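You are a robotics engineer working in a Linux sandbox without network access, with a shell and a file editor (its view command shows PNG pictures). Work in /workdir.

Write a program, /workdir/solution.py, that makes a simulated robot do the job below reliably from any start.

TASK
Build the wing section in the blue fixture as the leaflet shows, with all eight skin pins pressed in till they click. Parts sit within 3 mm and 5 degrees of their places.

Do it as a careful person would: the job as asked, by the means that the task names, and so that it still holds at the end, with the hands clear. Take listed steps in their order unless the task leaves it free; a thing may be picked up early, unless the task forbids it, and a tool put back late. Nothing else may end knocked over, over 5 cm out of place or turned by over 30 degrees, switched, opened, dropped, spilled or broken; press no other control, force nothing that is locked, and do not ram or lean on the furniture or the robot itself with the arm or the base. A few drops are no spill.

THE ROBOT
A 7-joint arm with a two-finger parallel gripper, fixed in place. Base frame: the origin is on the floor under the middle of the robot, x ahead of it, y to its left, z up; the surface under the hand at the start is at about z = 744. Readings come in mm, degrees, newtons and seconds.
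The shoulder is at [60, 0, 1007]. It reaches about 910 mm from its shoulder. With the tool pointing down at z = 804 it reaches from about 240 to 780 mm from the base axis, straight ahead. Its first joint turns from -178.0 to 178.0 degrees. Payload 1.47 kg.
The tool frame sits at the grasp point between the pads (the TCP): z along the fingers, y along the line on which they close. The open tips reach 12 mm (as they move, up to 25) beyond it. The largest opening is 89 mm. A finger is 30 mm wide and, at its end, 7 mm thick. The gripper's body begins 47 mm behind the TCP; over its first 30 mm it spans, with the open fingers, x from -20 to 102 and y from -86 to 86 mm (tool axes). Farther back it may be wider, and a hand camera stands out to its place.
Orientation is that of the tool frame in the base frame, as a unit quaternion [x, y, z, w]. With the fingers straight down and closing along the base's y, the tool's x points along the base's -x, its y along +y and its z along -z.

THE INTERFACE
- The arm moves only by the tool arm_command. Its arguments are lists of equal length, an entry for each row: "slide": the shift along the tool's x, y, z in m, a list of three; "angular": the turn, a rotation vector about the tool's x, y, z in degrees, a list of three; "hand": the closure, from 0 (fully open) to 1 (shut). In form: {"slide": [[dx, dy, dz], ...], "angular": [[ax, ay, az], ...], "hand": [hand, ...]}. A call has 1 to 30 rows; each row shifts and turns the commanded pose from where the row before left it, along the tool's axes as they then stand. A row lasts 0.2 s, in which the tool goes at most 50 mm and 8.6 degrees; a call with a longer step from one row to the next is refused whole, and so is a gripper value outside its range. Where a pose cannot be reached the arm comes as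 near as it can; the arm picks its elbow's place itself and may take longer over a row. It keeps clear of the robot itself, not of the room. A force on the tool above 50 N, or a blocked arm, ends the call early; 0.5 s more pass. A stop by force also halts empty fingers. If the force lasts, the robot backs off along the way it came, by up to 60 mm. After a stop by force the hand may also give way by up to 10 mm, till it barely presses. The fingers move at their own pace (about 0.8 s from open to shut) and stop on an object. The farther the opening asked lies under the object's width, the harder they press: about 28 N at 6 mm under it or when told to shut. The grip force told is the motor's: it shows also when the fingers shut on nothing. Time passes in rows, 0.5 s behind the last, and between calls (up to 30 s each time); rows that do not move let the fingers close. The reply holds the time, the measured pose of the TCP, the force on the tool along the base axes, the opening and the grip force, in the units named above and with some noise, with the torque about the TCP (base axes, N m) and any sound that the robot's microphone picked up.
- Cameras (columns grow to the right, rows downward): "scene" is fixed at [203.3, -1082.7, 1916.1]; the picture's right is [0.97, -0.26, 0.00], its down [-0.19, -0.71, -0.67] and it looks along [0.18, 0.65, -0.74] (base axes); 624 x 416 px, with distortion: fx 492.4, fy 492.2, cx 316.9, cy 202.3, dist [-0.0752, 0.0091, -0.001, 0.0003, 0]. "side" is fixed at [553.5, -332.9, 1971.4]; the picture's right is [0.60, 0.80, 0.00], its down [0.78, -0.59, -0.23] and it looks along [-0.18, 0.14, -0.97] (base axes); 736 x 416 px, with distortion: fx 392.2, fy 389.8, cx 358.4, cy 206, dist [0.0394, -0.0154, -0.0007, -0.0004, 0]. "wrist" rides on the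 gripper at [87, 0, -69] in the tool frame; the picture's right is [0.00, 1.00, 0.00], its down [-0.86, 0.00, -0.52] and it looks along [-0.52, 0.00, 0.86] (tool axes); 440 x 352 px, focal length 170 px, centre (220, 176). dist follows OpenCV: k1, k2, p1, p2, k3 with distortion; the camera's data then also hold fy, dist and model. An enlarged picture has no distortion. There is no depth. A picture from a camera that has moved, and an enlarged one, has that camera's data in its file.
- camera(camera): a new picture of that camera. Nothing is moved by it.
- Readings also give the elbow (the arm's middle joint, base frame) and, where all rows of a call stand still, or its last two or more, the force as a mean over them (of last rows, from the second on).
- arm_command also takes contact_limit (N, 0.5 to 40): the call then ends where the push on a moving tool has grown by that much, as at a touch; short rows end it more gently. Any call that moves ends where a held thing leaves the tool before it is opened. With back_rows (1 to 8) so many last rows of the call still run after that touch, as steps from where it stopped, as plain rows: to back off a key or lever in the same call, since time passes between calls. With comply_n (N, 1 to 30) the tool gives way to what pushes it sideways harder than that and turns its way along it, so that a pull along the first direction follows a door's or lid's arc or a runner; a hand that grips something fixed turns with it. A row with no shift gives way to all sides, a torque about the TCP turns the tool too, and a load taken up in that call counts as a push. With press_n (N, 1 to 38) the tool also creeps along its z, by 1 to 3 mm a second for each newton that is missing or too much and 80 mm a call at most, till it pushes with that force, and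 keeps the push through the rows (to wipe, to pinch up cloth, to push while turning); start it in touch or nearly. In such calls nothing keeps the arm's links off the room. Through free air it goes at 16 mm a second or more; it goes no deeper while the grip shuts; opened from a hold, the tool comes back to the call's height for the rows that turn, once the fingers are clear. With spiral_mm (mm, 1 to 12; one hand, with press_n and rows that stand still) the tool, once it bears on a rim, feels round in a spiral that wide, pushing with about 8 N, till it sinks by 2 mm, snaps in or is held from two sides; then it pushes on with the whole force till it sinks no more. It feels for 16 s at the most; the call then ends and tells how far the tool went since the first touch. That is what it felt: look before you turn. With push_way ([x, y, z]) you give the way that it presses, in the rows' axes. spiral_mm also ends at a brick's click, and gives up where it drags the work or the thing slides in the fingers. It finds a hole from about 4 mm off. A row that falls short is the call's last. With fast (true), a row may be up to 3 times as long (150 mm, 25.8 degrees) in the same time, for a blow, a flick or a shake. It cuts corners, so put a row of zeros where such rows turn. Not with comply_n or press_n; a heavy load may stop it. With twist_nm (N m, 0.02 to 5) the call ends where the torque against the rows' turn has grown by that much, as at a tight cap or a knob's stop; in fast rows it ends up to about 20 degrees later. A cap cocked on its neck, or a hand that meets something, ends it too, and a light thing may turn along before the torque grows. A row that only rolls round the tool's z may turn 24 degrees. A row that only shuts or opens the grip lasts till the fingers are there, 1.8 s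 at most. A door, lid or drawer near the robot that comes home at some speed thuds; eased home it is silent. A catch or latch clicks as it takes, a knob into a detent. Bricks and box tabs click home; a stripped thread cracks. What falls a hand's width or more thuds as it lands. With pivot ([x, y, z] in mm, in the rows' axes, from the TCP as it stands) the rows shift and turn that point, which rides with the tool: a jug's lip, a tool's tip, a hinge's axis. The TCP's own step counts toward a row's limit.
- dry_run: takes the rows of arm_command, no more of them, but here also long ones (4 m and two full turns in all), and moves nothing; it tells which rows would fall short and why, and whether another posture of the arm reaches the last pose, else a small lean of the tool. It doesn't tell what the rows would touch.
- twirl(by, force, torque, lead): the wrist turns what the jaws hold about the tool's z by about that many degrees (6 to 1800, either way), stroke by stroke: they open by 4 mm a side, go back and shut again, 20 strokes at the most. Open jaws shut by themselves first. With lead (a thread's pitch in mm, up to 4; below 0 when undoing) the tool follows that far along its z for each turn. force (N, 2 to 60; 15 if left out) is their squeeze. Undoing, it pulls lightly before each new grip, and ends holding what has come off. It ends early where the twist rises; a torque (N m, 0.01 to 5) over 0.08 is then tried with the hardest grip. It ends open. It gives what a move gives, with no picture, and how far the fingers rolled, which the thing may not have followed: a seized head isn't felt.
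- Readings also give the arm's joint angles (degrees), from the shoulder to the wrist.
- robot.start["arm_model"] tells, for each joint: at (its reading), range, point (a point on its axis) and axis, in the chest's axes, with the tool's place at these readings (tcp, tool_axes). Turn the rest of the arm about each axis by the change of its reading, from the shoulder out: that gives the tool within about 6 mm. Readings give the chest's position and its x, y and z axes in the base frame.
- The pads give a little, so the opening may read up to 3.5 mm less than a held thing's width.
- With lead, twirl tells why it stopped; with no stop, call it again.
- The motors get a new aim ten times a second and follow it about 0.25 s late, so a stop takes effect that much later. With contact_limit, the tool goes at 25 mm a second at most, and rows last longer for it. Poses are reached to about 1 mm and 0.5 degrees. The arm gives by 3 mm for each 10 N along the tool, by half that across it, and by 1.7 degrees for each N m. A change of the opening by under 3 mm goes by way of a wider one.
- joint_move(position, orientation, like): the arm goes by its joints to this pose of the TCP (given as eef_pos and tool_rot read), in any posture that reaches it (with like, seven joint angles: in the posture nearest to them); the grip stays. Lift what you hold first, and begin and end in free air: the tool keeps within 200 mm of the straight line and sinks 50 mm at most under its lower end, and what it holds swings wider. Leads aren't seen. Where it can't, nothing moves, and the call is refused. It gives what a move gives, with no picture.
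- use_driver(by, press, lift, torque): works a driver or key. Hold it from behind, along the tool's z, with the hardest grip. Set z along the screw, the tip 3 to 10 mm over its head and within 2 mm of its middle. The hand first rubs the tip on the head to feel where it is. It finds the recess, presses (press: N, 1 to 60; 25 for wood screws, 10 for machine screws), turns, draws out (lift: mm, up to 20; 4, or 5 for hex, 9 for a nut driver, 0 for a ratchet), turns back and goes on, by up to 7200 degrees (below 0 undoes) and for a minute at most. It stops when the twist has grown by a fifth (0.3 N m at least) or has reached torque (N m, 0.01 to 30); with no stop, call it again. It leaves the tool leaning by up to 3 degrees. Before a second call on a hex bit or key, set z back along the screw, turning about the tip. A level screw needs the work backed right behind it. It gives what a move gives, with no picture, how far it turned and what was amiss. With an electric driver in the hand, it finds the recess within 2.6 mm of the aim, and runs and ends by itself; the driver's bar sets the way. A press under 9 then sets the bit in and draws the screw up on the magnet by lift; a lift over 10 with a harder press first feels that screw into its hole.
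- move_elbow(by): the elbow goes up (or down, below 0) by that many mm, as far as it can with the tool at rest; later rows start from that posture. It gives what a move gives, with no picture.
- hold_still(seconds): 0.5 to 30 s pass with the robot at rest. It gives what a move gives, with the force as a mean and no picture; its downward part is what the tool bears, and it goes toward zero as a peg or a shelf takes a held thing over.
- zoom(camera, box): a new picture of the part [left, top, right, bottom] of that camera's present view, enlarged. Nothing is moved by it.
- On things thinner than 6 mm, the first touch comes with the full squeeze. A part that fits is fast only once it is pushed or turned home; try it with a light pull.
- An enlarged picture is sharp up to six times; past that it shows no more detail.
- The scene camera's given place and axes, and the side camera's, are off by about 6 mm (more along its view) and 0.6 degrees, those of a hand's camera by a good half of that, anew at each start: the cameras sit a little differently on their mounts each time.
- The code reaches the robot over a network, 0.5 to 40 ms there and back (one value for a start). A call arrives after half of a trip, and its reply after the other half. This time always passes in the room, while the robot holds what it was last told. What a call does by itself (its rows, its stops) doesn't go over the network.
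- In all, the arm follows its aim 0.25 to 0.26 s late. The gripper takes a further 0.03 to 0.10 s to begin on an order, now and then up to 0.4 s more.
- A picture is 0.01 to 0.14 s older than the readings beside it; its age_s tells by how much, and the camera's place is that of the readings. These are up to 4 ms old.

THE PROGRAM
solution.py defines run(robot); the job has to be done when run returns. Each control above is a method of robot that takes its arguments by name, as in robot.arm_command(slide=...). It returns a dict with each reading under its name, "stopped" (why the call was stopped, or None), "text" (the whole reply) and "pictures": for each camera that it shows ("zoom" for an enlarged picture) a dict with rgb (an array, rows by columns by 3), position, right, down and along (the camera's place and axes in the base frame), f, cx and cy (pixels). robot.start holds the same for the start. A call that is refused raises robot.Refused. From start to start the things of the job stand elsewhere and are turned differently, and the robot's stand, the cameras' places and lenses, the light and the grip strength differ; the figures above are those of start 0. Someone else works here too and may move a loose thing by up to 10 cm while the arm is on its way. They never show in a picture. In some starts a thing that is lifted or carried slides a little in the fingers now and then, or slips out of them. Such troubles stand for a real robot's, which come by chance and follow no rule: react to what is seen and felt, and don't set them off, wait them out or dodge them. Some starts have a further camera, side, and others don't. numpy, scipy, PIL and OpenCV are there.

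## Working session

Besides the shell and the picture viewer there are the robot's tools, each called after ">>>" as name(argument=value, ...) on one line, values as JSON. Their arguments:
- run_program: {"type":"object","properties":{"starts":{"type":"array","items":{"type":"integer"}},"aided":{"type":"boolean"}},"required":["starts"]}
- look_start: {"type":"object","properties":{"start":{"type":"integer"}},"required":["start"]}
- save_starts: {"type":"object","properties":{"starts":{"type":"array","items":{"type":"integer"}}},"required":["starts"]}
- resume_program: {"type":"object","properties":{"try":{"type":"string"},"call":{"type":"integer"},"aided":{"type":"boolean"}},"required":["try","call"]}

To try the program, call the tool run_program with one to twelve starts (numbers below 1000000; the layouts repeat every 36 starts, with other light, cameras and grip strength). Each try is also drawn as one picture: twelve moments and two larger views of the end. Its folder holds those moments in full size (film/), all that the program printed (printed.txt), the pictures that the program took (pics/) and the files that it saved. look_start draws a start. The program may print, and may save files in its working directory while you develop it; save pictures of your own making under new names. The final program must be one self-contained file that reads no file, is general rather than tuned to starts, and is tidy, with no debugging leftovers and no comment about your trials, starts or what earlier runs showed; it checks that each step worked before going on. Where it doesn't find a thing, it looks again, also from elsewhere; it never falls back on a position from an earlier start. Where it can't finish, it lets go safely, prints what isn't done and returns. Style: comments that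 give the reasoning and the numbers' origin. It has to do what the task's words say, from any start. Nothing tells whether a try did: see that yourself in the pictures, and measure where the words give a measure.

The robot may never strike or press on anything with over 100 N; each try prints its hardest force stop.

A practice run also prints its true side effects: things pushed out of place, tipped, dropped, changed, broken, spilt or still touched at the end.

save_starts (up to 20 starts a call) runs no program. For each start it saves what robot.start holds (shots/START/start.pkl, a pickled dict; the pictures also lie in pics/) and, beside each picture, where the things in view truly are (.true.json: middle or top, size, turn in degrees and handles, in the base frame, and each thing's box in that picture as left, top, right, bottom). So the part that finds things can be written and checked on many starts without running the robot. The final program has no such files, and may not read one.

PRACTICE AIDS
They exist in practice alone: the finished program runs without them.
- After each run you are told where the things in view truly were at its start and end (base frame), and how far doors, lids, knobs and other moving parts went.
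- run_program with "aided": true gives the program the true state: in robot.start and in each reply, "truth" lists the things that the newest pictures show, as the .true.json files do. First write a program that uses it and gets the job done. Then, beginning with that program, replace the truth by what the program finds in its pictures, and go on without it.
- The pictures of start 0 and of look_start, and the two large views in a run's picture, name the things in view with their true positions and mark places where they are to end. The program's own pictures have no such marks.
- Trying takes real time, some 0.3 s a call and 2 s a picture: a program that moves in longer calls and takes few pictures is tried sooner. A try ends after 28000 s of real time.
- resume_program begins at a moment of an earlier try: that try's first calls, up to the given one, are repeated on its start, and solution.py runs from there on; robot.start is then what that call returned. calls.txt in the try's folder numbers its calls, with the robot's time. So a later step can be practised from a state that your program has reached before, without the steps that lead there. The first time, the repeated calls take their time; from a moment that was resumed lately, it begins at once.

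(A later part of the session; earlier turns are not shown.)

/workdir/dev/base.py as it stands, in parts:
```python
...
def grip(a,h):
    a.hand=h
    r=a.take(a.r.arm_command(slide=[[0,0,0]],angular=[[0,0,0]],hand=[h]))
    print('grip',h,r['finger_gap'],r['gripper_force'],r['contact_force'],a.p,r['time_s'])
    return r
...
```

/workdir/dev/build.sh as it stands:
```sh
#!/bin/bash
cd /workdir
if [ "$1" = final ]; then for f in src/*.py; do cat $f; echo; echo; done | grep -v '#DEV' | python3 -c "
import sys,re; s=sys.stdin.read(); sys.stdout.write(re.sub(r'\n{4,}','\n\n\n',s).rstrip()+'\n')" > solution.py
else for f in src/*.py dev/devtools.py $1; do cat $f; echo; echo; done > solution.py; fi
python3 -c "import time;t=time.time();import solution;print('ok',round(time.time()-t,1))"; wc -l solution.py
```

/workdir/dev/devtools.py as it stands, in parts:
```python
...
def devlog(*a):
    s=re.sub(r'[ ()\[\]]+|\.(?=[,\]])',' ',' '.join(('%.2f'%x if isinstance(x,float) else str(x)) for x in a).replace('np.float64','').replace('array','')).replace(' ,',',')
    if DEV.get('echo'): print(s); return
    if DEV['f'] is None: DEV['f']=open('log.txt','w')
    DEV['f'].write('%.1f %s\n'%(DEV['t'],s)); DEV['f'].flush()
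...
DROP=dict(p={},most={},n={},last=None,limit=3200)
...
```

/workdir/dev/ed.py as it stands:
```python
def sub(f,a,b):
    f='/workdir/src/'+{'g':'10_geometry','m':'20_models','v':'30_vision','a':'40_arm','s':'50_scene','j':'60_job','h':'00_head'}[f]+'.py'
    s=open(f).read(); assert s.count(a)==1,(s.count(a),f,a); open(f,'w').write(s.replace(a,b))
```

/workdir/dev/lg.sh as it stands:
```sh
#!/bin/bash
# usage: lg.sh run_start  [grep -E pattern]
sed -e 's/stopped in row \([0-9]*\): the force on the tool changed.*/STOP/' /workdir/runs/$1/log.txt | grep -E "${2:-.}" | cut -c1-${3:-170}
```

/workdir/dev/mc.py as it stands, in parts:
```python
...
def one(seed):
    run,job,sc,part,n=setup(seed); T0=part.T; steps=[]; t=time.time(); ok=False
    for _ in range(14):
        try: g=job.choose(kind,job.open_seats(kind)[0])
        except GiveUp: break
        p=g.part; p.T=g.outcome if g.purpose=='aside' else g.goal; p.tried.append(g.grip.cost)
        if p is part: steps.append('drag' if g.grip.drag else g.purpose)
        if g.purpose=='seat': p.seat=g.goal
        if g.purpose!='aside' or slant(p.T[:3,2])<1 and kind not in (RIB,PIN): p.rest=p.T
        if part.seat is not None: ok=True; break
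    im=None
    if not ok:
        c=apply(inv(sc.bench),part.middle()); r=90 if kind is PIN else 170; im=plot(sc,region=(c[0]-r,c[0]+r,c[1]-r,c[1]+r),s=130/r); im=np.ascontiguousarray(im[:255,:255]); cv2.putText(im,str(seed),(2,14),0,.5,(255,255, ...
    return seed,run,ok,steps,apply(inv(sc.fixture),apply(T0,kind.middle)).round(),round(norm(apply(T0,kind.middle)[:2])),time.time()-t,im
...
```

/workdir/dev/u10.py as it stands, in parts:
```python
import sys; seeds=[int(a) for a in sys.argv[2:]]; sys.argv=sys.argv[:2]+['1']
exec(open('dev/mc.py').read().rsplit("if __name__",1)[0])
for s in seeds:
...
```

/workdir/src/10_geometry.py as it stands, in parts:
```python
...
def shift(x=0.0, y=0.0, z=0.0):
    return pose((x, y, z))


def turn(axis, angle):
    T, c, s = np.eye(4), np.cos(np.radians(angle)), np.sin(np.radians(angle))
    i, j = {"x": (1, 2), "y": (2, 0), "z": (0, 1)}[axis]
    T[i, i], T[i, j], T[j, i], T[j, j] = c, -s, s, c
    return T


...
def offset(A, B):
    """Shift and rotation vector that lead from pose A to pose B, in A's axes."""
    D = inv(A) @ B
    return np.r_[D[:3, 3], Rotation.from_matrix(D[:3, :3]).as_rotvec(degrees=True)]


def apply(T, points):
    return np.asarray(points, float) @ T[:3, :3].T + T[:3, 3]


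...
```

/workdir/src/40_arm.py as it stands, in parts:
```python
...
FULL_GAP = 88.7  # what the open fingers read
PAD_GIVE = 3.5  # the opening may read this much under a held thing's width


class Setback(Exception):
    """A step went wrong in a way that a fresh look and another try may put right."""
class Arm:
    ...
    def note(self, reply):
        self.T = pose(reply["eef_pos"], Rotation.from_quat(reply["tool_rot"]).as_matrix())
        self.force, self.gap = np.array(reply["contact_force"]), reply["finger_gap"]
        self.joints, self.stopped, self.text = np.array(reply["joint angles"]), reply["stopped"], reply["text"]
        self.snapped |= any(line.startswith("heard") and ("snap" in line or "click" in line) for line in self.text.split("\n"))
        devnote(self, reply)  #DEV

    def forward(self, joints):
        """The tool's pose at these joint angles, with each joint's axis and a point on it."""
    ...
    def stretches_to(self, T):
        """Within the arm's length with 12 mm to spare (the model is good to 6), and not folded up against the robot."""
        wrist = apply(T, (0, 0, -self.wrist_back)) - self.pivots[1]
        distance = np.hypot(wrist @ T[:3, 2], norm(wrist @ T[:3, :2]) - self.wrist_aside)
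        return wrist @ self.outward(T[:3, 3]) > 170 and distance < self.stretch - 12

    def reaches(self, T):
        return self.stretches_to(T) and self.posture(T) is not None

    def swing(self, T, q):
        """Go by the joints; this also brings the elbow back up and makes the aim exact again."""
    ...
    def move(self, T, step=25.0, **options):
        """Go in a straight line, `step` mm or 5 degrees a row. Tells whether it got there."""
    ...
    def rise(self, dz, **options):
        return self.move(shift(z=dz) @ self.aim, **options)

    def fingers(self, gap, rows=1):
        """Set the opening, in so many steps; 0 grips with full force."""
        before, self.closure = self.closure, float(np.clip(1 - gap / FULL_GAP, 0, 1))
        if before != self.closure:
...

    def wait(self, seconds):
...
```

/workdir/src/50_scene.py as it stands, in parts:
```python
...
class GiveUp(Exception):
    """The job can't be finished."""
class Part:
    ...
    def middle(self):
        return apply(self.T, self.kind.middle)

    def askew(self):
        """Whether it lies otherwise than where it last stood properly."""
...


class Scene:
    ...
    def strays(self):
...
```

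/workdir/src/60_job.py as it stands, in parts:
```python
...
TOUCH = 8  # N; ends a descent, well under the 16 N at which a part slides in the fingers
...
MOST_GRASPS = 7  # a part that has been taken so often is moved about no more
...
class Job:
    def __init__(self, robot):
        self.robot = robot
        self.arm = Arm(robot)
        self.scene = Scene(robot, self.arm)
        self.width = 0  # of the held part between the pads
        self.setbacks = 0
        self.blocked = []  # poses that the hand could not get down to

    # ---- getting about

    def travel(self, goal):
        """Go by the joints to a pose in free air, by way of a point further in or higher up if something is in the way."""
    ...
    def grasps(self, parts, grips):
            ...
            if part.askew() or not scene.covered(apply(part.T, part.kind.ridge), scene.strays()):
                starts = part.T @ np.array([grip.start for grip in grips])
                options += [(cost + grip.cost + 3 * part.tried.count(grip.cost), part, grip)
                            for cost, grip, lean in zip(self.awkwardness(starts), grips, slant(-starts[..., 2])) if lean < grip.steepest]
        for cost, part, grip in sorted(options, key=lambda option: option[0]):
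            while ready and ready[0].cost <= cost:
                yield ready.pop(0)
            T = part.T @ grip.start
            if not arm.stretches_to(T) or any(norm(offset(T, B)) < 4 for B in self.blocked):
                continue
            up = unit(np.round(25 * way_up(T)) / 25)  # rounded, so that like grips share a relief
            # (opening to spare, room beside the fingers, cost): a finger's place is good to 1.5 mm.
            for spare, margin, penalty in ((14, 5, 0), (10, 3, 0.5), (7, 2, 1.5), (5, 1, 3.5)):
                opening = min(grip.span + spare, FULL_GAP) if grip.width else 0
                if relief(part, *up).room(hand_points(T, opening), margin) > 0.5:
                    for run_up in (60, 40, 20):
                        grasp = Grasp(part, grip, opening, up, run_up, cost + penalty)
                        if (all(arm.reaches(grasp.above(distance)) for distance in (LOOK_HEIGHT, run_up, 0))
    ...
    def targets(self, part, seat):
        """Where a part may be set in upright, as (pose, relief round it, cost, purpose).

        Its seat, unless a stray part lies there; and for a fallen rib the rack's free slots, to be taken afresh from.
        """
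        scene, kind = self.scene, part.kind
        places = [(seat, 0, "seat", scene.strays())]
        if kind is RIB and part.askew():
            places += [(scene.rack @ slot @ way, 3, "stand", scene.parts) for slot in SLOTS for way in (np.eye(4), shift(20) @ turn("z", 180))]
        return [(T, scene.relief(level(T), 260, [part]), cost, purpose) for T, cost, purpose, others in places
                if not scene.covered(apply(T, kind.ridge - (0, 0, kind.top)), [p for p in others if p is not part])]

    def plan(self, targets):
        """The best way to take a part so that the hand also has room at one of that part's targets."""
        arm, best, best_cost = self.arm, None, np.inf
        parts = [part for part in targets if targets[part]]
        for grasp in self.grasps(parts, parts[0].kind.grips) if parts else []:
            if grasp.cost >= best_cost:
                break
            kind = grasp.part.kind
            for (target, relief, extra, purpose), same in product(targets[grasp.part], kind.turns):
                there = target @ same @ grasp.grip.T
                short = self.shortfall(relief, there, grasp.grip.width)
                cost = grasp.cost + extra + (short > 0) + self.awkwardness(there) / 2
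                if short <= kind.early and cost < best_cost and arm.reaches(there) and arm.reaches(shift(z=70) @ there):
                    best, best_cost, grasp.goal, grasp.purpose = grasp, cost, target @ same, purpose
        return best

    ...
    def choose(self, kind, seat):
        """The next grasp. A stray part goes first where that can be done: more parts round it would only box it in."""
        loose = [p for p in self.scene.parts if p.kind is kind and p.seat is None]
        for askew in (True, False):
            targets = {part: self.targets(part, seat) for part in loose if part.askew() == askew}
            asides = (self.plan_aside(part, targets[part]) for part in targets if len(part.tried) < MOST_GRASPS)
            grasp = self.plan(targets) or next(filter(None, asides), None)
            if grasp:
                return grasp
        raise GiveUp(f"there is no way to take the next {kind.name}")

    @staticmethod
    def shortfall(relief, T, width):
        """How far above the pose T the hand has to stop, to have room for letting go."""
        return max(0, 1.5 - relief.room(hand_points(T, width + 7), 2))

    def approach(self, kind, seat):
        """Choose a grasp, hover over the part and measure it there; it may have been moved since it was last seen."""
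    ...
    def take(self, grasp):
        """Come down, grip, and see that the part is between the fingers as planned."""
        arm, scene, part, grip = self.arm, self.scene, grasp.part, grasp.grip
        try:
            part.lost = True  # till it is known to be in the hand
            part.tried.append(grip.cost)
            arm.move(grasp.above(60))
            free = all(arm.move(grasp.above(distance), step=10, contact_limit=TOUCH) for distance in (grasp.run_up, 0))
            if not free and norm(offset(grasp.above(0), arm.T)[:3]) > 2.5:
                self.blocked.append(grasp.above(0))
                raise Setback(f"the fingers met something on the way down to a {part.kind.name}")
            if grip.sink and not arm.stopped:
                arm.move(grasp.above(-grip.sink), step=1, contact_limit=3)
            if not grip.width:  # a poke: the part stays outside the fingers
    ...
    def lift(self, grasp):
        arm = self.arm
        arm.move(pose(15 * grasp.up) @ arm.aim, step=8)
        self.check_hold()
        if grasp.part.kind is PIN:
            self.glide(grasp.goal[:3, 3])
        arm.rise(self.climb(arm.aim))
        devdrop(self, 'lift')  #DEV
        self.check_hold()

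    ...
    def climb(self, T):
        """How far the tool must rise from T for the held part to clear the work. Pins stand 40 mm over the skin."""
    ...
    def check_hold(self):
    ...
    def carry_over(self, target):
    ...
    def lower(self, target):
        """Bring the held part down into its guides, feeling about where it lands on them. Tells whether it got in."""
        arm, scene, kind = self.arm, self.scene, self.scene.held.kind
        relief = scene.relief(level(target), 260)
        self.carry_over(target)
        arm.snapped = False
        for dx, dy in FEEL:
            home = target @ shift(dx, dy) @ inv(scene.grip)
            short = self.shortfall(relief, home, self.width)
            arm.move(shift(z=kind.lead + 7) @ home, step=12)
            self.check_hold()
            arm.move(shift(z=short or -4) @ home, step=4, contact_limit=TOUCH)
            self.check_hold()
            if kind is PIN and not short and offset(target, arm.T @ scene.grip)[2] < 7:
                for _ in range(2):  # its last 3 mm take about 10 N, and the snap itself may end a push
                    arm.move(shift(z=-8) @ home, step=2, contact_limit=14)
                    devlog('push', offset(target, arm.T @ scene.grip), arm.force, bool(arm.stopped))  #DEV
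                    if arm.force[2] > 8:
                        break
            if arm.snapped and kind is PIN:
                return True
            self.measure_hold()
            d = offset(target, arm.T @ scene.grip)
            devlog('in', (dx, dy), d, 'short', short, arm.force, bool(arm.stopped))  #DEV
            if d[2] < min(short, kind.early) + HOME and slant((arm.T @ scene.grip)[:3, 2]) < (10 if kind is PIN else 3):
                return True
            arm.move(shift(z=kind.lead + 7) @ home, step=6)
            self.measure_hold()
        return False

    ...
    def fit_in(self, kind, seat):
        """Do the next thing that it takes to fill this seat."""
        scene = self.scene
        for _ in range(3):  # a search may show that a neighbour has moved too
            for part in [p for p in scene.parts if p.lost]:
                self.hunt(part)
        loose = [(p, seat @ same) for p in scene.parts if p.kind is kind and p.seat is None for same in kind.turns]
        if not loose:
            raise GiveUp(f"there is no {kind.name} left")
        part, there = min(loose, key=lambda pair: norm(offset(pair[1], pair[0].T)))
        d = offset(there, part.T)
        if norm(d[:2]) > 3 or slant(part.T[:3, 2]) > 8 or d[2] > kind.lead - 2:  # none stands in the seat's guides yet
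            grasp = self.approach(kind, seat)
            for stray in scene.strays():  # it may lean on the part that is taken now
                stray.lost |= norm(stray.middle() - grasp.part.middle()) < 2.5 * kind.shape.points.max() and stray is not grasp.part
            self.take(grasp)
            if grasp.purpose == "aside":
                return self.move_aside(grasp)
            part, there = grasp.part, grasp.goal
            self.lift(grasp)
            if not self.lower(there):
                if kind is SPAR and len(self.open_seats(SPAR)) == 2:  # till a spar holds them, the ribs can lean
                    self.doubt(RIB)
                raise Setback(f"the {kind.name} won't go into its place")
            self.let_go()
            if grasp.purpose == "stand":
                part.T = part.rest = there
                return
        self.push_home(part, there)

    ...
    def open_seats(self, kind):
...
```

```bash
cd /workdir; export OMP_NUM_THREADS=1 OPENBLAS_NUM_THREADS=1; cat > /tmp/e1.py <<'EOF'
exec(open('dev/ed.py').read())
sub('a','''PAD_GIVE = 3.5  # the opening may read this much under a held thing's width
''','''PAD_GIVE = 3.5  # the opening may read this much under a held thing's width
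SHORT = "out of reach"  # the reply's words for a row that fell short
''')
sub('a','''        self.joints, self.stopped, self.text = np.array(reply["joint angles"]), reply["stopped"], reply["text"]
''','''        self.joints, self.text = np.array(reply["joint angles"]), reply["text"]
        self.stopped = reply["stopped"] or (SHORT if SHORT in self.text else None)
''')
sub('j','''        self.blocked = []  # poses that the hand could not get down to
''','''        self.blocked = []  # poses that the hand could not get down to

    def is_blocked(self, T):
        return any(norm(offset(T, other)) < 4 for other in self.blocked)
''')
sub('j','''            if not arm.stretches_to(T) or any(norm(offset(T, B)) < 4 for B in self.blocked):
''','''            if not arm.stretches_to(T) or self.is_blocked(T):
''')
sub('j','''                if short <= kind.early and cost < best_cost and arm.reaches(there) and arm.reaches(shift(z=70) @ there):
''','''                if (short <= kind.early and cost < best_cost and not self.is_blocked(there)
                        and arm.reaches(there) and arm.reaches(shift(z=70) @ there)):
''')
sub('j','''            arm.move(shift(z=short or -4) @ home, step=4, contact_limit=TOUCH)
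            self.check_hold()
''','''            arm.move(shift(z=short or -4) @ home, step=4, contact_limit=TOUCH)
            self.check_hold()
            if arm.stopped == SHORT:
                break
''')
sub('j','''            if not self.lower(there):
''','''            if not self.lower(there):
                self.blocked.append(there @ grasp.grip.T)
''')
sub('j','''                arm.rise(self.climb(arm.aim))
                self.lower(part.T)
''','''                arm.rise(self.climb(arm.aim))
                (self.carry_over if part.askew() else self.lower)(part.T)
''')
sub('j','''        Its seat, unless a stray part lies there; and for a fallen rib the rack's free slots, to be taken afresh from.
        """
        scene, kind = self.scene, part.kind
        places = [(seat, 0, "seat", scene.strays())]
        if kind is RIB and part.askew():
''','''        Its seat, unless a stray part lies there; and for a rib that has fallen or is in the way, the rack's free slots.
        """
        scene, kind = self.scene, part.kind
        places = [] if seat is None else [(seat, 0, "seat", scene.strays())]
        if kind is RIB and (part.askew() or seat is None):
''')
sub('j','''            if grasp:
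                return grasp
        raise GiveUp(f"there is no way to take the next {kind.name}")
''','''            if grasp:
                return grasp
        # A rib that lies flat against a seated one leaves no room for a finger, so that one goes back to the rack first.
        neighbours = [p for p in self.scene.parts if p.kind is kind is RIB and p.seat is not None and len(p.tried) < MOST_GRASPS
                      and any(abs(apply(inv(p.T), stray.middle())[1]) < 55 for stray in self.scene.strays())]
        grasp = self.plan({rib: self.targets(rib, None) for rib in neighbours})
        if grasp is None:
            raise GiveUp(f"there is no way to take the next {kind.name}")
        return grasp
''')
sub('j','''            part.lost = True  # till it is known to be in the hand
''','''            part.seat, part.lost = None, True  # till it is known to be in the hand
''')
s=open('dev/mc.py').read()
s=s.replace("        if g.purpose=='seat': p.seat=g.goal\n","        p.seat=g.goal if g.purpose=='seat' else None\n")
open('dev/mc.py','w').write(s)
EOF
python3 /tmp/e1.py; dev/build.sh; time python3 dev/mc.py rib 200 0 snug 2>&1 | tail; time python3 dev/mc.py spar 200 0 snug 2>&1 | tail -40; cp pics/s1.png pics/mc_spar.png
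```

```text
ok 0.4
1968 solution.py
Counter({'stand seat': 60, 'seat': 51, 'aside stand seat': 50, 'aside seat': 38, 'drag drag drag drag drag stand seat': 1}) time [ 0.  1. 24.]
Counter({'aside seat': 119, 'drag aside seat': 43, 'seat': 37, 'drag drag aside seat': 1}) time [1. 2. 5.]
real	0m57.644s
user	1m51.057s
sys	0m2.268s

real	2m12.287s
user	3m53.821s
sys	0m2.398s
```

View /workdir/pics/mc_spar.png

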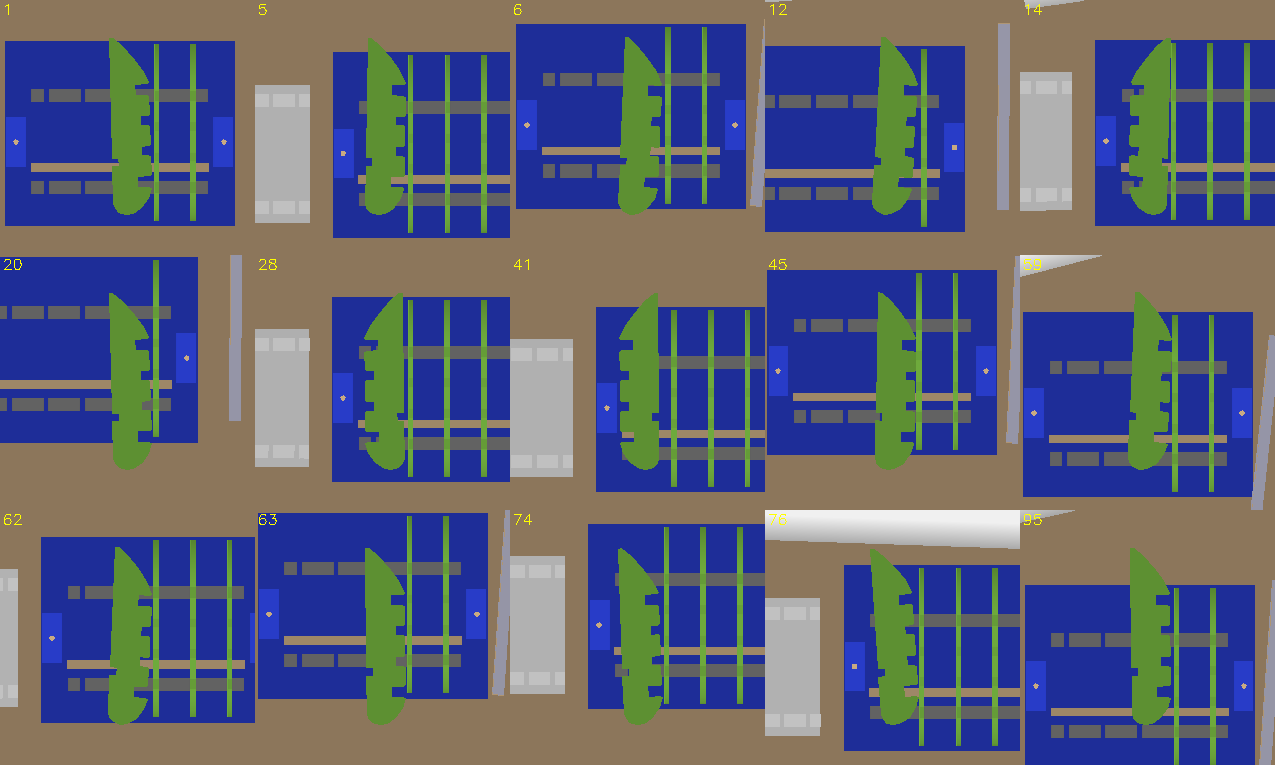

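```bash
cd /workdir; export OMP_NUM_THREADS=1 OPENBLAS_NUM_THREADS=1; time python3 dev/mc.py stringer 160 0 snug 2>&1 | tail -20;  cp pics/s1.png pics/mc_str.png; time python3 dev/mc.py skin 60 0 2>&1 | tail -20; cp pics/s1.png pics/mc_skin.png
cat > dev/x_snug.py <<'EOF'
DROP.update(last='rib', limit=1500)
_lower = Job.lower
def lower(self, target):
    part = self.scene.held
    if 'rng' not in DROP: DROP['rng']=np.random.default_rng(int(abs(np.sum(self.robot.start['pictures']['wrist']['rgb'].astype(np.int64)))))
    rng = DROP['rng']; F = self.scene.fixture; n = 5 - len(self.open_seats(RIB))
    DROP.setdefault('at', rng.integers(1, 5))
    if part.kind is RIB and n == DROP['at'] and not DROP.get('did') and norm(target[:2, 3] - F[:2, 3]) < 110:
        DROP['did'] = 1; arm = self.arm
        self.carry_over(target)
        P = target @ shift(rng.uniform(-15, 15), rng.uniform(-5, 25), 30) @ turn('z', rng.uniform(-3, 3)) @ turn('x', rng.choice([12, 12, -12]))
        arm.move(shift(z=40) @ P @ inv(self.scene.grip)); arm.move(shift(z=rng.uniform(0, 25)) @ P @ inv(self.scene.grip), contact_limit=5)
        devlog('DROP snug'); arm.fingers(self.width + 8); arm.wait(0.5); arm.fingers(0); self.check_hold()
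    return _lower(self, target)
Job.lower = lower
EOF
dev/build.sh
```

```text
Counter({'seat': 151, 'drag seat': 9}) time [0. 0. 1.]
Counter({'seat': 60}) time [0. 0. 0.]
ok 0.6
1968 solution.py
real	0m18.034s
user	0m30.542s
sys	0m2.980s

real	0m5.545s
user	0m8.989s
sys	0m0.635s
```

>>> run_program(starts=[325,303], aided=true)

```text
start 325: the program ran to its end; ended at 629 s after 488 calls; force stops 0; side effects: none; picture: runs/028_start325/film.png
truly, at the start (base frame, mm): wing rib middle [116.0, 594.0, 773.0], turned -45.0 degrees; wing rib middle [140.0, 570.0, 773.0], turned -45.0 degrees; wing rib middle [165.0, 546.0, 773.0], turned -45.0 degrees; wing rib middle [189.0, 522.0, 773.0], turned -45.0 degrees; wing rib middle [213.0, 498.0, 773.0], turned -45.0 degrees; wing spar middle [512.0, 272.0, 758.0], turned 52.0 degrees; stringer middle [117.0, 669.0, 746.0], turned 52.0 degrees; wing spar middle [338.0, 175.0, 758.0], turned -40.0 degrees; stringer middle [39.0, 710.0, 746.0], turned 47.0 degrees; skin panel middle [607.0, 149.0, 754.0], turned 44.0 degrees; skin pin middle [584.0, -55.0, 771.0], turned 45.0 degrees; skin pin middle [610.0, -30.0, 771.0], turned 45.0 degrees; skin pin middle [635.0, -4.0, 771.0], turned 45.0 degrees; skin pin middle [660.0, 21.0, 771.0], turned 45.0 degrees; skin pin middle [686.0, 47.0, 771.0], turned 45.0 degrees; skin pin middle [711.0, 72.0, 771.0], turned 45.0 degrees
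truly, at the end (base frame, mm): wing rib middle [291.0, 434.0, 777.0], turned -45.0 degrees; wing rib middle [325.0, 400.0, 777.0], turned -45.0 degrees; wing rib middle [359.0, 366.0, 777.0], turned -45.0 degrees; wing rib middle [393.0, 332.0, 777.0], turned -45.0 degrees; wing rib middle [427.0, 298.0, 777.0], turned -45.0 degrees; wing spar middle [308.0, 315.0, 784.0], turned 135.0 degrees; stringer middle [365.0, 371.0, 796.0], turned 135.0 degrees; wing spar middle [393.0, 399.0, 784.0], turned 135.0 degrees; stringer middle [336.0, 342.0, 796.0], turned -45.0 degrees; skin panel middle [350.0, 357.0, 817.0], turned 135.0 degrees; skin pin middle [444.0, 348.0, 817.0], turned 90.0 degrees; skin pin middle [325.0, 298.0, 817.0], turned 48.0 degrees; skin pin middle [410.0, 382.0, 816.0], turned 45.0 degrees; skin pin middle [291.0, 332.0, 817.0], turned 45.0 degrees; skin pin middle [376.0, 416.0, 817.0], turned -90.0 degrees; skin pin middle [257.0, 365.0, 817.0], turned 45.0 degrees
Trying again: the pin slipped out of the fingers
The wing section is built and all eight pins are home.

start 303: the program ran to its end; ended at 674 s after 529 calls; force stops 0; side effects: none; picture: runs/028_start303/film.png
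truly, at the start (base frame, mm): wing rib middle [452.0, 338.0, 773.0], turned -90.0 degrees; wing rib middle [452.0, 304.0, 773.0], turned -90.0 degrees; wing rib middle [452.0, 270.0, 773.0], turned -90.0 degrees; wing rib middle [452.0, 236.0, 773.0], turned -90.0 degrees; wing rib middle [452.0, 202.0, 773.0], turned -90.0 degrees; wing spar middle [432.0, -177.0, 758.0], turned -1.0 degrees; stringer middle [495.0, 412.0, 746.0], turned 17.0 degrees; wing spar middle [480.0, -239.0, 758.0], turned -6.0 degrees; stringer middle [477.0, 516.0, 746.0], turned -159.0 degrees; skin panel middle [439.0, -358.0, 754.0], turned 0.0 degrees; skin pin middle [324.0, -452.0, 771.0], turned 0.0 degrees; skin pin middle [360.0, -452.0, 771.0], turned 0.0 degrees; skin pin middle [396.0, -452.0, 771.0], turned 0.0 degrees; skin pin middle [432.0, -452.0, 771.0], turned 0.0 degrees; skin pin middle [468.0, -452.0, 771.0], turned 0.0 degrees; skin pin middle [504.0, -452.0, 771.0], turned 0.0 degrees
truly, at the end (base frame, mm): wing rib middle [463.0, 101.0, 777.0], turned -90.0 degrees; wing rib middle [463.0, 53.0, 777.0], turned -90.0 degrees; wing rib middle [462.0, 5.0, 777.0], turned -90.0 degrees; wing rib middle [462.0, -43.0, 777.0], turned -90.0 degrees; wing rib middle [462.0, -91.0, 777.0], turned -90.0 degrees; wing spar middle [390.0, 5.0, 784.0], turned -90.0 degrees; stringer middle [470.0, 5.0, 796.0], turned 90.0 degrees; wing spar middle [510.0, 5.0, 784.0], turned 90.0 degrees; stringer middle [430.0, 5.0, 796.0], turned -90.0 degrees; skin panel middle [450.0, 5.0, 817.0], turned 90.0 degrees; skin pin middle [390.0, -67.0, 816.0], turned 45.0 degrees; skin pin middle [510.0, -67.0, 817.0], turned 45.0 degrees; skin pin middle [390.0, -19.0, 817.0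], turned 30.0 degrees; skin pin middle [510.0, -19.0, 817.0], turned 45.0 degrees; skin pin middle [510.0, 29.0, 817.0], turned 45.0 degrees; skin pin middle [510.0, 77.0, 817.0], turned 45.0 degrees
Trying again: the spar slipped out of the fingers
Trying again: the pin slipped out of the fingers
The wing section is built and all eight pins are home.
```

```bash
cd /workdir; export OMP_NUM_THREADS=1 OPENBLAS_NUM_THREADS=1; dev/build.sh dev/x_snug.py
```

```text
ok 1.2
1985 solution.py
```

>>> run_program(starts=[328,329,330,331,332,333,334,335], aided=true)

```text
start 328: the program ran to its end; ended at 198 s after 170 calls; force stops 0; side effects: none; picture: runs/029_start328/film.png
truly, at the start (base frame, mm): wing rib middle [116.0, 665.0, 773.0], turned -45.0 degrees; wing rib middle [140.0, 641.0, 773.0], turned -45.0 degrees; wing rib middle [165.0, 617.0, 773.0], turned -45.0 degrees; wing rib middle [189.0, 593.0, 773.0], turned -45.0 degrees; wing rib middle [213.0, 569.0, 773.0], turned -45.0 degrees; wing spar middle [494.0, 324.0, 758.0], turned 42.0 degrees; stringer middle [-2.0, 748.0, 746.0], turned -129.0 degrees; wing spar middle [484.0, 235.0, 758.0], turned 38.0 degrees; stringer middle [37.0, 685.0, 746.0], turned 32.0 degrees; skin panel middle [578.0, 159.0, 754.0], turned 47.0 degrees; skin pin middle [584.0, 15.0, 771.0], turned 45.0 degrees; skin pin middle [610.0, 41.0, 771.0], turned 45.0 degrees; skin pin middle [635.0, 66.0, 771.0], turned 45.0 degrees; skin pin middle [660.0, 92.0, 771.0], turned 45.0 degrees; skin pin middle [686.0, 117.0, 771.0], turned 45.0 degrees; skin pin middle [711.0, 143.0, 771.0], turned 45.0 degrees
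truly, at the end (base frame, mm): wing rib middle [292.0, 504.0, 777.0], turned -45.0 degrees; wing rib middle [325.0, 471.0, 777.0], turned -45.0 degrees; wing rib middle [359.0, 437.0, 777.0], turned -45.0 degrees; wing rib middle [393.0, 403.0, 777.0], turned -45.0 degrees; wing rib middle [427.0, 369.0, 777.0], turned -45.0 degrees; wing spar middle [494.0, 324.0, 758.0], turned 42.0 degrees; stringer middle [-2.0, 748.0, 746.0], turned -129.0 degrees; wing spar middle [484.0, 235.0, 758.0], turned 38.0 degrees; stringer middle [37.0, 685.0, 746.0], turned 32.0 degrees; skin panel middle [578.0, 159.0, 754.0], turned 47.0 degrees; skin pin middle [584.0, 15.0, 771.0], turned 45.0 degrees; skin pin middle [610.0, 41.0, 771.0], turned 45.0 degrees; skin pin middle [635.0, 66.0, 771.0], turned 45.0 degrees; skin pin middle [660.0, 92.0, 771.0], turned 45.0 degrees; skin pin middle [686.0, 117.0, 771.0], turned 45.0 degrees; skin pin middle [711.0, 143.0, 771.0], turned 45.0 degrees
Trying again: the rib slipped out of the fingers
Not in place: 2 x spar, 2 x stringer, 1 x skin, 8 x pin

start 329: the program ran to its end; ended at 211 s after 170 calls; force stops 0; side effects: none; picture: runs/029_start329/film.png
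truly, at the start (base frame, mm): wing rib middle [552.0, 388.0, 773.0], turned -90.0 degrees; wing rib middle [552.0, 354.0, 773.0], turned -90.0 degrees; wing rib middle [552.0, 320.0, 773.0], turned -90.0 degrees; wing rib middle [552.0, 286.0, 773.0], turned -90.0 degrees; wing rib middle [552.0, 252.0, 773.0], turned -90.0 degrees; wing spar middle [570.0, -141.0, 758.0], turned 0.0 degrees; stringer middle [548.0, 421.0, 746.0], turned 2.0 degrees; wing spar middle [494.0, -191.0, 758.0], turned -174.0 degrees; stringer middle [688.0, 507.0, 746.0], turned 176.0 degrees; skin panel middle [523.0, -304.0, 754.0], turned -1.0 degrees; skin pin middle [424.0, -402.0, 771.0], turned 0.0 degrees; skin pin middle [460.0, -402.0, 771.0], turned 0.0 degrees; skin pin middle [496.0, -402.0, 771.0], turned 0.0 degrees; skin pin middle [532.0, -402.0, 771.0], turned 0.0 degrees; skin pin middle [568.0, -402.0, 771.0], turned 0.0 degrees; skin pin middle [604.0, -402.0, 771.0], turned 0.0 degrees
truly, at the end (base frame, mm): wing rib middle [563.0, 151.0, 777.0], turned -90.0 degrees; wing rib middle [563.0, 103.0, 777.0], turned -90.0 degrees; wing rib middle [563.0, 55.0, 777.0], turned -90.0 degrees; wing rib middle [562.0, 7.0, 777.0], turned -90.0 degrees; wing rib middle [563.0, -41.0, 777.0], turned -90.0 degrees; wing spar middle [570.0, -141.0, 758.0], turned 0.0 degrees; stringer middle [548.0, 421.0, 746.0], turned 2.0 degrees; wing spar middle [494.0, -191.0, 758.0], turned -174.0 degrees; stringer middle [688.0, 507.0, 746.0], turned 176.0 degrees; skin panel middle [523.0, -304.0, 754.0], turned -1.0 degrees; skin pin middle [424.0, -402.0, 771.0], turned 0.0 degrees; skin pin middle [460.0, -402.0, 771.0], turned 0.0 degrees; skin pin middle [496.0, -402.0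, 771.0], turned 0.0 degrees; skin pin middle [532.0, -402.0, 771.0], turned 0.0 degrees; skin pin middle [568.0, -402.0, 771.0], turned 0.0 degrees; skin pin middle [604.0, -402.0, 771.0], turned 0.0 degrees
Trying again: the rib slipped out of the fingers
Not in place: 2 x spar, 2 x stringer, 1 x skin, 8 x pin

start 330: the program ran to its end; ended at 304 s after 243 calls; force stops 0; side effects: none; picture: runs/029_start330/film.png
truly, at the start (base frame, mm): wing rib middle [502.0, 388.0, 773.0], turned -90.0 degrees; wing rib middle [502.0, 354.0, 773.0], turned -90.0 degrees; wing rib middle [502.0, 320.0, 773.0], turned -90.0 degrees; wing rib middle [502.0, 286.0, 773.0], turned -90.0 degrees; wing rib middle [502.0, 252.0, 773.0], turned -90.0 degrees; wing spar middle [448.0, -126.0, 758.0], turned -173.0 degrees; stringer middle [590.0, 430.0, 746.0], turned -1.0 degrees; wing spar middle [657.0, -46.0, 758.0], turned 88.0 degrees; stringer middle [513.0, 548.0, 746.0], turned 159.0 degrees; skin panel middle [496.0, -288.0, 754.0], turned -178.0 degrees; skin pin middle [374.0, -402.0, 771.0], turned 0.0 degrees; skin pin middle [410.0, -402.0, 771.0], turned 0.0 degrees; skin pin middle [446.0, -402.0, 771.0], turned 0.0 degrees; skin pin middle [482.0, -402.0, 771.0], turned 0.0 degrees; skin pin middle [518.0, -402.0, 771.0], turned 0.0 degrees; skin pin middle [554.0, -402.0, 771.0], turned 0.0 degrees
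truly, at the end (base frame, mm): wing rib middle [513.0, 103.0, 777.0], turned -90.0 degrees; wing rib middle [513.0, 151.0, 777.0], turned -90.0 degrees; wing rib middle [513.0, 55.0, 777.0], turned -90.0 degrees; wing rib middle [513.0, 7.0, 777.0], turned -90.0 degrees; wing rib middle [513.0, -41.0, 777.0], turned -90.0 degrees; wing spar middle [448.0, -126.0, 758.0], turned -173.0 degrees; stringer middle [590.0, 430.0, 746.0], turned -1.0 degrees; wing spar middle [657.0, -46.0, 758.0], turned 88.0 degrees; stringer middle [513.0, 548.0, 746.0], turned 159.0 degrees; skin panel middle [496.0, -288.0, 754.0], turned -178.0 degrees; skin pin middle [374.0, -402.0, 771.0], turned 0.0 degrees; skin pin middle [410.0, -402.0, 771.0], turned 0.0 degrees; skin pin middle [446.0, -402.0, 771.0], turned 0.0 degrees; skin pin middle [482.0, -402.0, 771.0], turned 0.0 degrees; skin pin middle [518.0, -402.0, 771.0], turned 0.0 degrees; skin pin middle [554.0, -402.0, 771.0], turned 0.0 degrees
Trying again: the rib slipped out of the fingers
Not in place: 2 x spar, 2 x stringer, 1 x skin, 8 x pin

start 331: the program ran to its end; ended at 251 s after 205 calls; force stops 0; side effects: none; picture: runs/029_start331/film.png
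truly, at the start (base frame, mm): wing rib middle [452.0, 388.0, 773.0], turned -90.0 degrees; wing rib middle [452.0, 354.0, 773.0], turned -90.0 degrees; wing rib middle [452.0, 320.0, 773.0], turned -90.0 degrees; wing rib middle [452.0, 286.0, 773.0], turned -90.0 degrees; wing rib middle [452.0, 252.0, 773.0], turned -90.0 degrees; wing spar middle [422.0, -127.0, 758.0], turned 7.0 degrees; stringer middle [443.0, 466.0, 746.0], turned 180.0 degrees; wing spar middle [453.0, -177.0, 758.0], turned 0.0 degrees; stringer middle [407.0, 545.0, 746.0], turned -172.0 degrees; skin panel middle [581.0, -277.0, 754.0], turned -177.0 degrees; skin pin middle [324.0, -402.0, 771.0], turned 0.0 degrees; skin pin middle [360.0, -402.0, 771.0], turned 0.0 degrees; skin pin middle [396.0, -402.0, 771.0], turned 0.0 degrees; skin pin middle [432.0, -402.0, 771.0], turned 0.0 degrees; skin pin middle [468.0, -402.0, 771.0], turned 0.0 degrees; skin pin middle [504.0, -402.0, 771.0], turned 0.0 degrees
truly, at the end (base frame, mm): wing rib middle [463.0, 151.0, 777.0], turned -90.0 degrees; wing rib middle [463.0, 103.0, 777.0], turned -90.0 degrees; wing rib middle [462.0, 55.0, 777.0], turned -90.0 degrees; wing rib middle [462.0, 7.0, 777.0], turned -90.0 degrees; wing rib middle [462.0, -41.0, 777.0], turned -90.0 degrees; wing spar middle [422.0, -127.0, 758.0], turned 7.0 degrees; stringer middle [443.0, 466.0, 746.0], turned 180.0 degrees; wing spar middle [453.0, -177.0, 758.0], turned 0.0 degrees; stringer middle [407.0, 545.0, 746.0], turned -172.0 degrees; skin panel middle [581.0, -277.0, 754.0], turned -177.0 degrees; skin pin middle [324.0, -402.0, 771.0], turned 0.0 degrees; skin pin middle [360.0, -402.0, 771.0], turned 0.0 degrees; skin pin middle [396.0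, -402.0, 771.0], turned 0.0 degrees; skin pin middle [432.0, -402.0, 771.0], turned 0.0 degrees; skin pin middle [468.0, -402.0, 771.0], turned 0.0 degrees; skin pin middle [504.0, -402.0, 771.0], turned 0.0 degrees
Trying again: the rib slipped out of the fingers
Not in place: 2 x spar, 2 x stringer, 1 x skin, 8 x pin

start 332: the program ran to its end; ended at 200 s after 170 calls; force stops 0; side effects: none; picture: runs/029_start332/film.png
truly, at the start (base frame, mm): wing rib middle [402.0, 288.0, 773.0], turned -90.0 degrees; wing rib middle [402.0, 254.0, 773.0], turned -90.0 degrees; wing rib middle [402.0, 220.0, 773.0], turned -90.0 degrees; wing rib middle [402.0, 186.0, 773.0], turned -90.0 degrees; wing rib middle [402.0, 152.0, 773.0], turned -90.0 degrees; wing spar middle [444.0, -225.0, 758.0], turned -4.0 degrees; stringer middle [577.0, 332.0, 746.0], turned -3.0 degrees; wing spar middle [719.0, -468.0, 758.0], turned -88.0 degrees; stringer middle [391.0, 445.0, 746.0], turned 13.0 degrees; skin panel middle [389.0, -353.0, 754.0], turned -5.0 degrees; skin pin middle [274.0, -502.0, 771.0], turned 0.0 degrees; skin pin middle [310.0, -502.0, 771.0], turned 0.0 degrees; skin pin middle [346.0, -502.0, 771.0], turned 0.0 degrees; skin pin middle [382.0, -502.0, 771.0], turned 0.0 degrees; skin pin middle [418.0, -502.0, 771.0], turned 0.0 degrees; skin pin middle [454.0, -502.0, 771.0], turned 0.0 degrees
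truly, at the end (base frame, mm): wing rib middle [412.0, 51.0, 777.0], turned -90.0 degrees; wing rib middle [413.0, 3.0, 777.0], turned -90.0 degrees; wing rib middle [413.0, -45.0, 777.0], turned -90.0 degrees; wing rib middle [413.0, -93.0, 777.0], turned -90.0 degrees; wing rib middle [412.0, -141.0, 777.0], turned -90.0 degrees; wing spar middle [444.0, -225.0, 758.0], turned -4.0 degrees; stringer middle [577.0, 332.0, 746.0], turned -3.0 degrees; wing spar middle [719.0, -468.0, 758.0], turned -88.0 degrees; stringer middle [391.0, 445.0, 746.0], turned 13.0 degrees; skin panel middle [389.0, -353.0, 754.0], turned -5.0 degrees; skin pin middle [274.0, -502.0, 771.0], turned 0.0 degrees; skin pin middle [310.0, -502.0, 771.0], turned 0.0 degrees; skin pin middle [346.0, -502.0, 771.0], turned 0.0 degrees; skin pin middle [382.0, -502.0, 771.0], turned 0.0 degrees; skin pin middle [418.0, -502.0, 771.0], turned 0.0 degrees; skin pin middle [454.0, -502.0, 771.0], turned 0.0 degrees
Trying again: the rib slipped out of the fingers
Not in place: 2 x spar, 2 x stringer, 1 x skin, 8 x pin

start 333: the program ran to its end; ended at 285 s after 226 calls; force stops 0; side effects: none; picture: runs/029_start333/film.png
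truly, at the start (base frame, mm): wing rib middle [452.0, 388.0, 773.0], turned -90.0 degrees; wing rib middle [452.0, 354.0, 773.0], turned -90.0 degrees; wing rib middle [452.0, 320.0, 773.0], turned -90.0 degrees; wing rib middle [452.0, 286.0, 773.0], turned -90.0 degrees; wing rib middle [452.0, 252.0, 773.0], turned -90.0 degrees; wing spar middle [463.0, -116.0, 758.0], turned 3.0 degrees; stringer middle [454.0, 539.0, 746.0], turned 2.0 degrees; wing spar middle [504.0, -166.0, 758.0], turned -1.0 degrees; stringer middle [465.0, 467.0, 746.0], turned -15.0 degrees; skin panel middle [482.0, -292.0, 754.0], turned 5.0 degrees; skin pin middle [324.0, -402.0, 771.0], turned 0.0 degrees; skin pin middle [360.0, -402.0, 771.0], turned 0.0 degrees; skin pin middle [396.0, -402.0, 771.0], turned 0.0 degrees; skin pin middle [432.0, -402.0, 771.0], turned 0.0 degrees; skin pin middle [468.0, -402.0, 771.0], turned 0.0 degrees; skin pin middle [504.0, -402.0, 771.0], turned 0.0 degrees
truly, at the end (base frame, mm): wing rib middle [462.0, 103.0, 777.0], turned -90.0 degrees; wing rib middle [463.0, 55.0, 777.0], turned -90.0 degrees; wing rib middle [463.0, 7.0, 777.0], turned -90.0 degrees; wing rib middle [463.0, -41.0, 777.0], turned -90.0 degrees; wing rib middle [462.0, 151.0, 777.0], turned -90.0 degrees; wing spar middle [463.0, -116.0, 758.0], turned 3.0 degrees; stringer middle [454.0, 539.0, 746.0], turned 2.0 degrees; wing spar middle [504.0, -166.0, 758.0], turned -1.0 degrees; stringer middle [465.0, 467.0, 746.0], turned -15.0 degrees; skin panel middle [482.0, -292.0, 754.0], turned 5.0 degrees; skin pin middle [324.0, -402.0, 771.0], turned 0.0 degrees; skin pin middle [360.0, -402.0, 771.0], turned 0.0 degrees; skin pin middle [396.0, -402.0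, 771.0], turned 0.0 degrees; skin pin middle [432.0, -402.0, 771.0], turned 0.0 degrees; skin pin middle [468.0, -402.0, 771.0], turned 0.0 degrees; skin pin middle [504.0, -402.0, 771.0], turned 0.0 degrees
Trying again: the rib slipped out of the fingers
Not in place: 2 x spar, 2 x stringer, 1 x skin, 8 x pin

start 334: the program ran to its end; ended at 326 s after 260 calls; force stops 0; side effects: none; picture: runs/029_start334/film.png
truly, at the start (base frame, mm): wing rib middle [452.0, 438.0, 773.0], turned -90.0 degrees; wing rib middle [452.0, 404.0, 773.0], turned -90.0 degrees; wing rib middle [452.0, 370.0, 773.0], turned -90.0 degrees; wing rib middle [452.0, 336.0, 773.0], turned -90.0 degrees; wing rib middle [452.0, 302.0, 773.0], turned -90.0 degrees; wing spar middle [423.0, -96.0, 758.0], turned 1.0 degrees; stringer middle [487.0, 521.0, 746.0], turned 3.0 degrees; wing spar middle [600.0, 15.0, 758.0], turned -91.0 degrees; stringer middle [476.0, 635.0, 746.0], turned -174.0 degrees; skin panel middle [422.0, -242.0, 754.0], turned -1.0 degrees; skin pin middle [324.0, -352.0, 771.0], turned 0.0 degrees; skin pin middle [360.0, -352.0, 771.0], turned 0.0 degrees; skin pin middle [396.0, -352.0, 771.0], turned 0.0 degrees; skin pin middle [432.0, -352.0, 771.0], turned 0.0 degrees; skin pin middle [468.0, -352.0, 771.0], turned 0.0 degrees; skin pin middle [504.0, -352.0, 771.0], turned 0.0 degrees
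truly, at the end (base frame, mm): wing rib middle [463.0, 153.0, 777.0], turned -90.0 degrees; wing rib middle [463.0, 105.0, 777.0], turned -90.0 degrees; wing rib middle [462.0, 57.0, 777.0], turned -90.0 degrees; wing rib middle [463.0, 9.0, 777.0], turned -90.0 degrees; wing rib middle [463.0, 201.0, 777.0], turned -90.0 degrees; wing spar middle [423.0, -96.0, 758.0], turned 1.0 degrees; stringer middle [487.0, 521.0, 746.0], turned 3.0 degrees; wing spar middle [600.0, 15.0, 758.0], turned -91.0 degrees; stringer middle [476.0, 635.0, 746.0], turned -174.0 degrees; skin panel middle [422.0, -242.0, 754.0], turned -1.0 degrees; skin pin middle [324.0, -352.0, 771.0], turned 0.0 degrees; skin pin middle [360.0, -352.0, 771.0], turned 0.0 degrees; skin pin middle [396.0, -352.0, 771.0], turned 0.0 degrees; skin pin middle [432.0, -352.0, 771.0], turned 0.0 degrees; skin pin middle [468.0, -352.0, 771.0], turned 0.0 degrees; skin pin middle [504.0, -352.0, 771.0], turned 0.0 degrees
Trying again: the rib slipped out of the fingers
Not in place: 2 x spar, 2 x stringer, 1 x skin, 8 x pin

start 335: the program ran to its end; ended at 282 s after 226 calls; force stops 0; side effects: none; picture: runs/029_start335/film.png
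truly, at the start (base frame, mm): wing rib middle [187.0, 524.0, 773.0], turned -45.0 degrees; wing rib middle [211.0, 500.0, 773.0], turned -45.0 degrees; wing rib middle [235.0, 475.0, 773.0], turned -45.0 degrees; wing rib middle [259.0, 451.0, 773.0], turned -45.0 degrees; wing rib middle [283.0, 427.0, 773.0], turned -45.0 degrees; wing spar middle [563.0, 181.0, 758.0], turned 51.0 degrees; stringer middle [84.0, 606.0, 746.0], turned -135.0 degrees; wing spar middle [558.0, 98.0, 758.0], turned 43.0 degrees; stringer middle [202.0, 655.0, 746.0], turned 52.0 degrees; skin panel middle [664.0, 47.0, 754.0], turned 41.0 degrees; skin pin middle [655.0, -126.0, 771.0], turned 45.0 degrees; skin pin middle [680.0, -101.0, 771.0], turned 45.0 degrees; skin pin middle [706.0, -75.0, 771.0], turned 45.0 degrees; skin pin middle [731.0, -50.0, 771.0], turned 45.0 degrees; skin pin middle [757.0, -24.0, 771.0], turned 45.0 degrees; skin pin middle [782.0, 1.0, 771.0], turned 45.0 degrees
truly, at the end (base frame, mm): wing rib middle [396.0, 330.0, 777.0], turned -45.0 degrees; wing rib middle [430.0, 295.0, 777.0], turned -45.0 degrees; wing rib middle [464.0, 262.0, 777.0], turned -45.0 degrees; wing rib middle [497.0, 227.0, 777.0], turned -45.0 degrees; wing rib middle [362.0, 364.0, 777.0], turned -45.0 degrees; wing spar middle [563.0, 181.0, 758.0], turned 51.0 degrees; stringer middle [84.0, 606.0, 746.0], turned -135.0 degrees; wing spar middle [558.0, 98.0, 758.0], turned 43.0 degrees; stringer middle [202.0, 655.0, 746.0], turned 52.0 degrees; skin panel middle [664.0, 47.0, 754.0], turned 41.0 degrees; skin pin middle [655.0, -126.0, 771.0], turned 45.0 degrees; skin pin middle [680.0, -101.0, 771.0], turned 45.0 degrees; skin pin middle [706.0, -75.0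, 771.0], turned 45.0 degrees; skin pin middle [731.0, -50.0, 771.0], turned 45.0 degrees; skin pin middle [757.0, -24.0, 771.0], turned 45.0 degrees; skin pin middle [782.0, 1.0, 771.0], turned 45.0 degrees
Trying again: the rib slipped out of the fingers
Not in place: 2 x spar, 2 x stringer, 1 x skin, 8 x pin
```

```bash
cd /workdir; for s in 328 329 330 331 332 333 334 335; do echo "== $s"; dev/lg.sh 029_start$s "DROP|hunt|ASIDE|STAND|SETBACK" 130; done
```

```text
== 328
91.8 DROP snug
94.6 SETBACK the rib slipped out of the fingers
119.3 hunt rib 9.18 17.96 11.75 0.01 -0. 1. 0.84
== 329
148.0 DROP snug
150.9 SETBACK the rib slipped out of the fingers
177.4 hunt rib 2.26 95.05 8.63 0. 0.54 0.84 0.85
== 330
144.3 DROP snug
148.0 SETBACK the rib slipped out of the fingers
172.3 hunt rib 6.13 108.87 14.83 0.08 -1. -0. 0.85
172.3 STAND rib 0. 48. 0  grip 45. 0. 49  z 0. -0. -1  w 6 roll 0 slant 0 open 20 cost 1.06 carry -10. 197. -4  
216.9 hunt rib 5.93 108.77 14.89 0.08 -1. -0. 0.85
216.9 STAND rib 6. 109. 15  grip -0. 29. 50  z 0. -0.8 -0.6 w 27.20 roll 0 slant 40 open 32 cost 13.43 carry -10. 265. -4  
== 331
70.3 DROP snug
73.5 SETBACK the rib slipped out of the fingers
96.8 hunt rib -3.12 -25.78 15.04 0.04 1. -0. 0.89
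96.8 ASIDE rib -3. -26. 15  grip 0. -21. 25  z 0. 1. -0  w 50 roll 0 slant 0 open 64 cost 0.22 carry -8. 181. 13  
142.2 hunt rib -7.58 181.32 13.13 0. 1. -0  0.85
== 332
94.8 DROP snug
97.6 SETBACK the rib slipped out of the fingers
121.1 hunt rib 23.39 -0.56 11.7 0. 0. 1  0.89
== 333
73.0 DROP snug
75.9 SETBACK the rib slipped out of the fingers
101.0 hunt rib 11.39 -42.59 15.43 -0. -1. -0.01 0.85
101.0 STAND rib 0. -96. 0  grip 45. 0. 49  z 0. -0. -1  w 6 roll 0 slant 0 open 16 cost 1.53 carry -11. 197. -5  
146.1 hunt rib 11.43 -42.43 15.1 0. -1. 0  0.86
== 334
71.0 DROP snug
73.9 SETBACK the rib slipped out of the fingers
97.6 hunt rib 3.76 -35.23 14.99 0.06 -1. 0. 0.89
97.6 STAND rib 0. -96. 0  grip 45. 0. 49  z 0. -0. -1  w 6 roll 0 slant 0 open 16 cost 1.51 carry -10. 197. -4  
140.8 hunt rib 3.55 -35.58 14.47 0.06 -1. 0. 0.89
140.8 ASIDE rib 4. -36. 14  grip 0. 21. 25  z 0. -1. 0  w 50 roll 0 slant 0 open 64 cost 0.19 carry 262. -201. -9  
188.7 hunt rib 262.14 -201.42 -9.05 -0.78 -0.62 -0. 0.86
== 335
71.8 DROP snug
74.7 SETBACK the rib slipped out of the fingers
99.3 hunt rib 8.43 -38.18 15.39 0.75 -0.66 0. 0.82
99.3 STAND rib 0. -96. 0  grip 5. 0. 49  z 0. -0. -1  w 6 roll 0 slant 0 open 16 cost 1.59 carry -10. 197. -4  
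144.1 hunt rib 8.53 -38.38 15.67 0.75 -0.66 -0. 0.84
```

```bash
cd /workdir; export OMP_NUM_THREADS=1 OPENBLAS_NUM_THREADS=1; cat > dev/x_late.py <<'EOF'
DROP.update(last='skin', limit=2000)
_devdrop = devdrop
def devdrop(job, where, route=None):
    part = job.scene.held
    if 'rng' not in DROP: DROP['rng']=np.random.default_rng(int(abs(np.sum(job.robot.start['pictures']['wrist']['rgb'].astype(np.int64)))))
    rng = DROP['rng']; done = DROP.setdefault('done', set())
    if part is None or where != 'travel' or part.kind.name in done or rng.random() > dict(spar=.4, stringer=.5, skin=.75).get(part.kind.name, 0): return
    if norm(route[-1][0][:2, 3] - job.scene.fixture[:2, 3]) > 150: return
    done.add(part.kind.name); arm = job.arm
    for T, q in route[:-1]: arm.swing(T, q)
    s = rng.uniform(.6, 1); q = arm.joints + s * (route[-1][1] - arm.joints); arm.swing(arm.forward(q)[0], q)
    devlog('DROP', part.kind.name, s, apply(inv(job.scene.fixture), (arm.T @ job.scene.grip)[:3, 3]).round())
    arm.fingers(job.width + rng.uniform(3, 8)); arm.wait(0.5); arm.fingers(0); job.check_hold(); raise Setback('injected drop: still held')
EOF
dev/build.sh dev/x_late.py
```

```text
ok 0.5
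1983 solution.py
```

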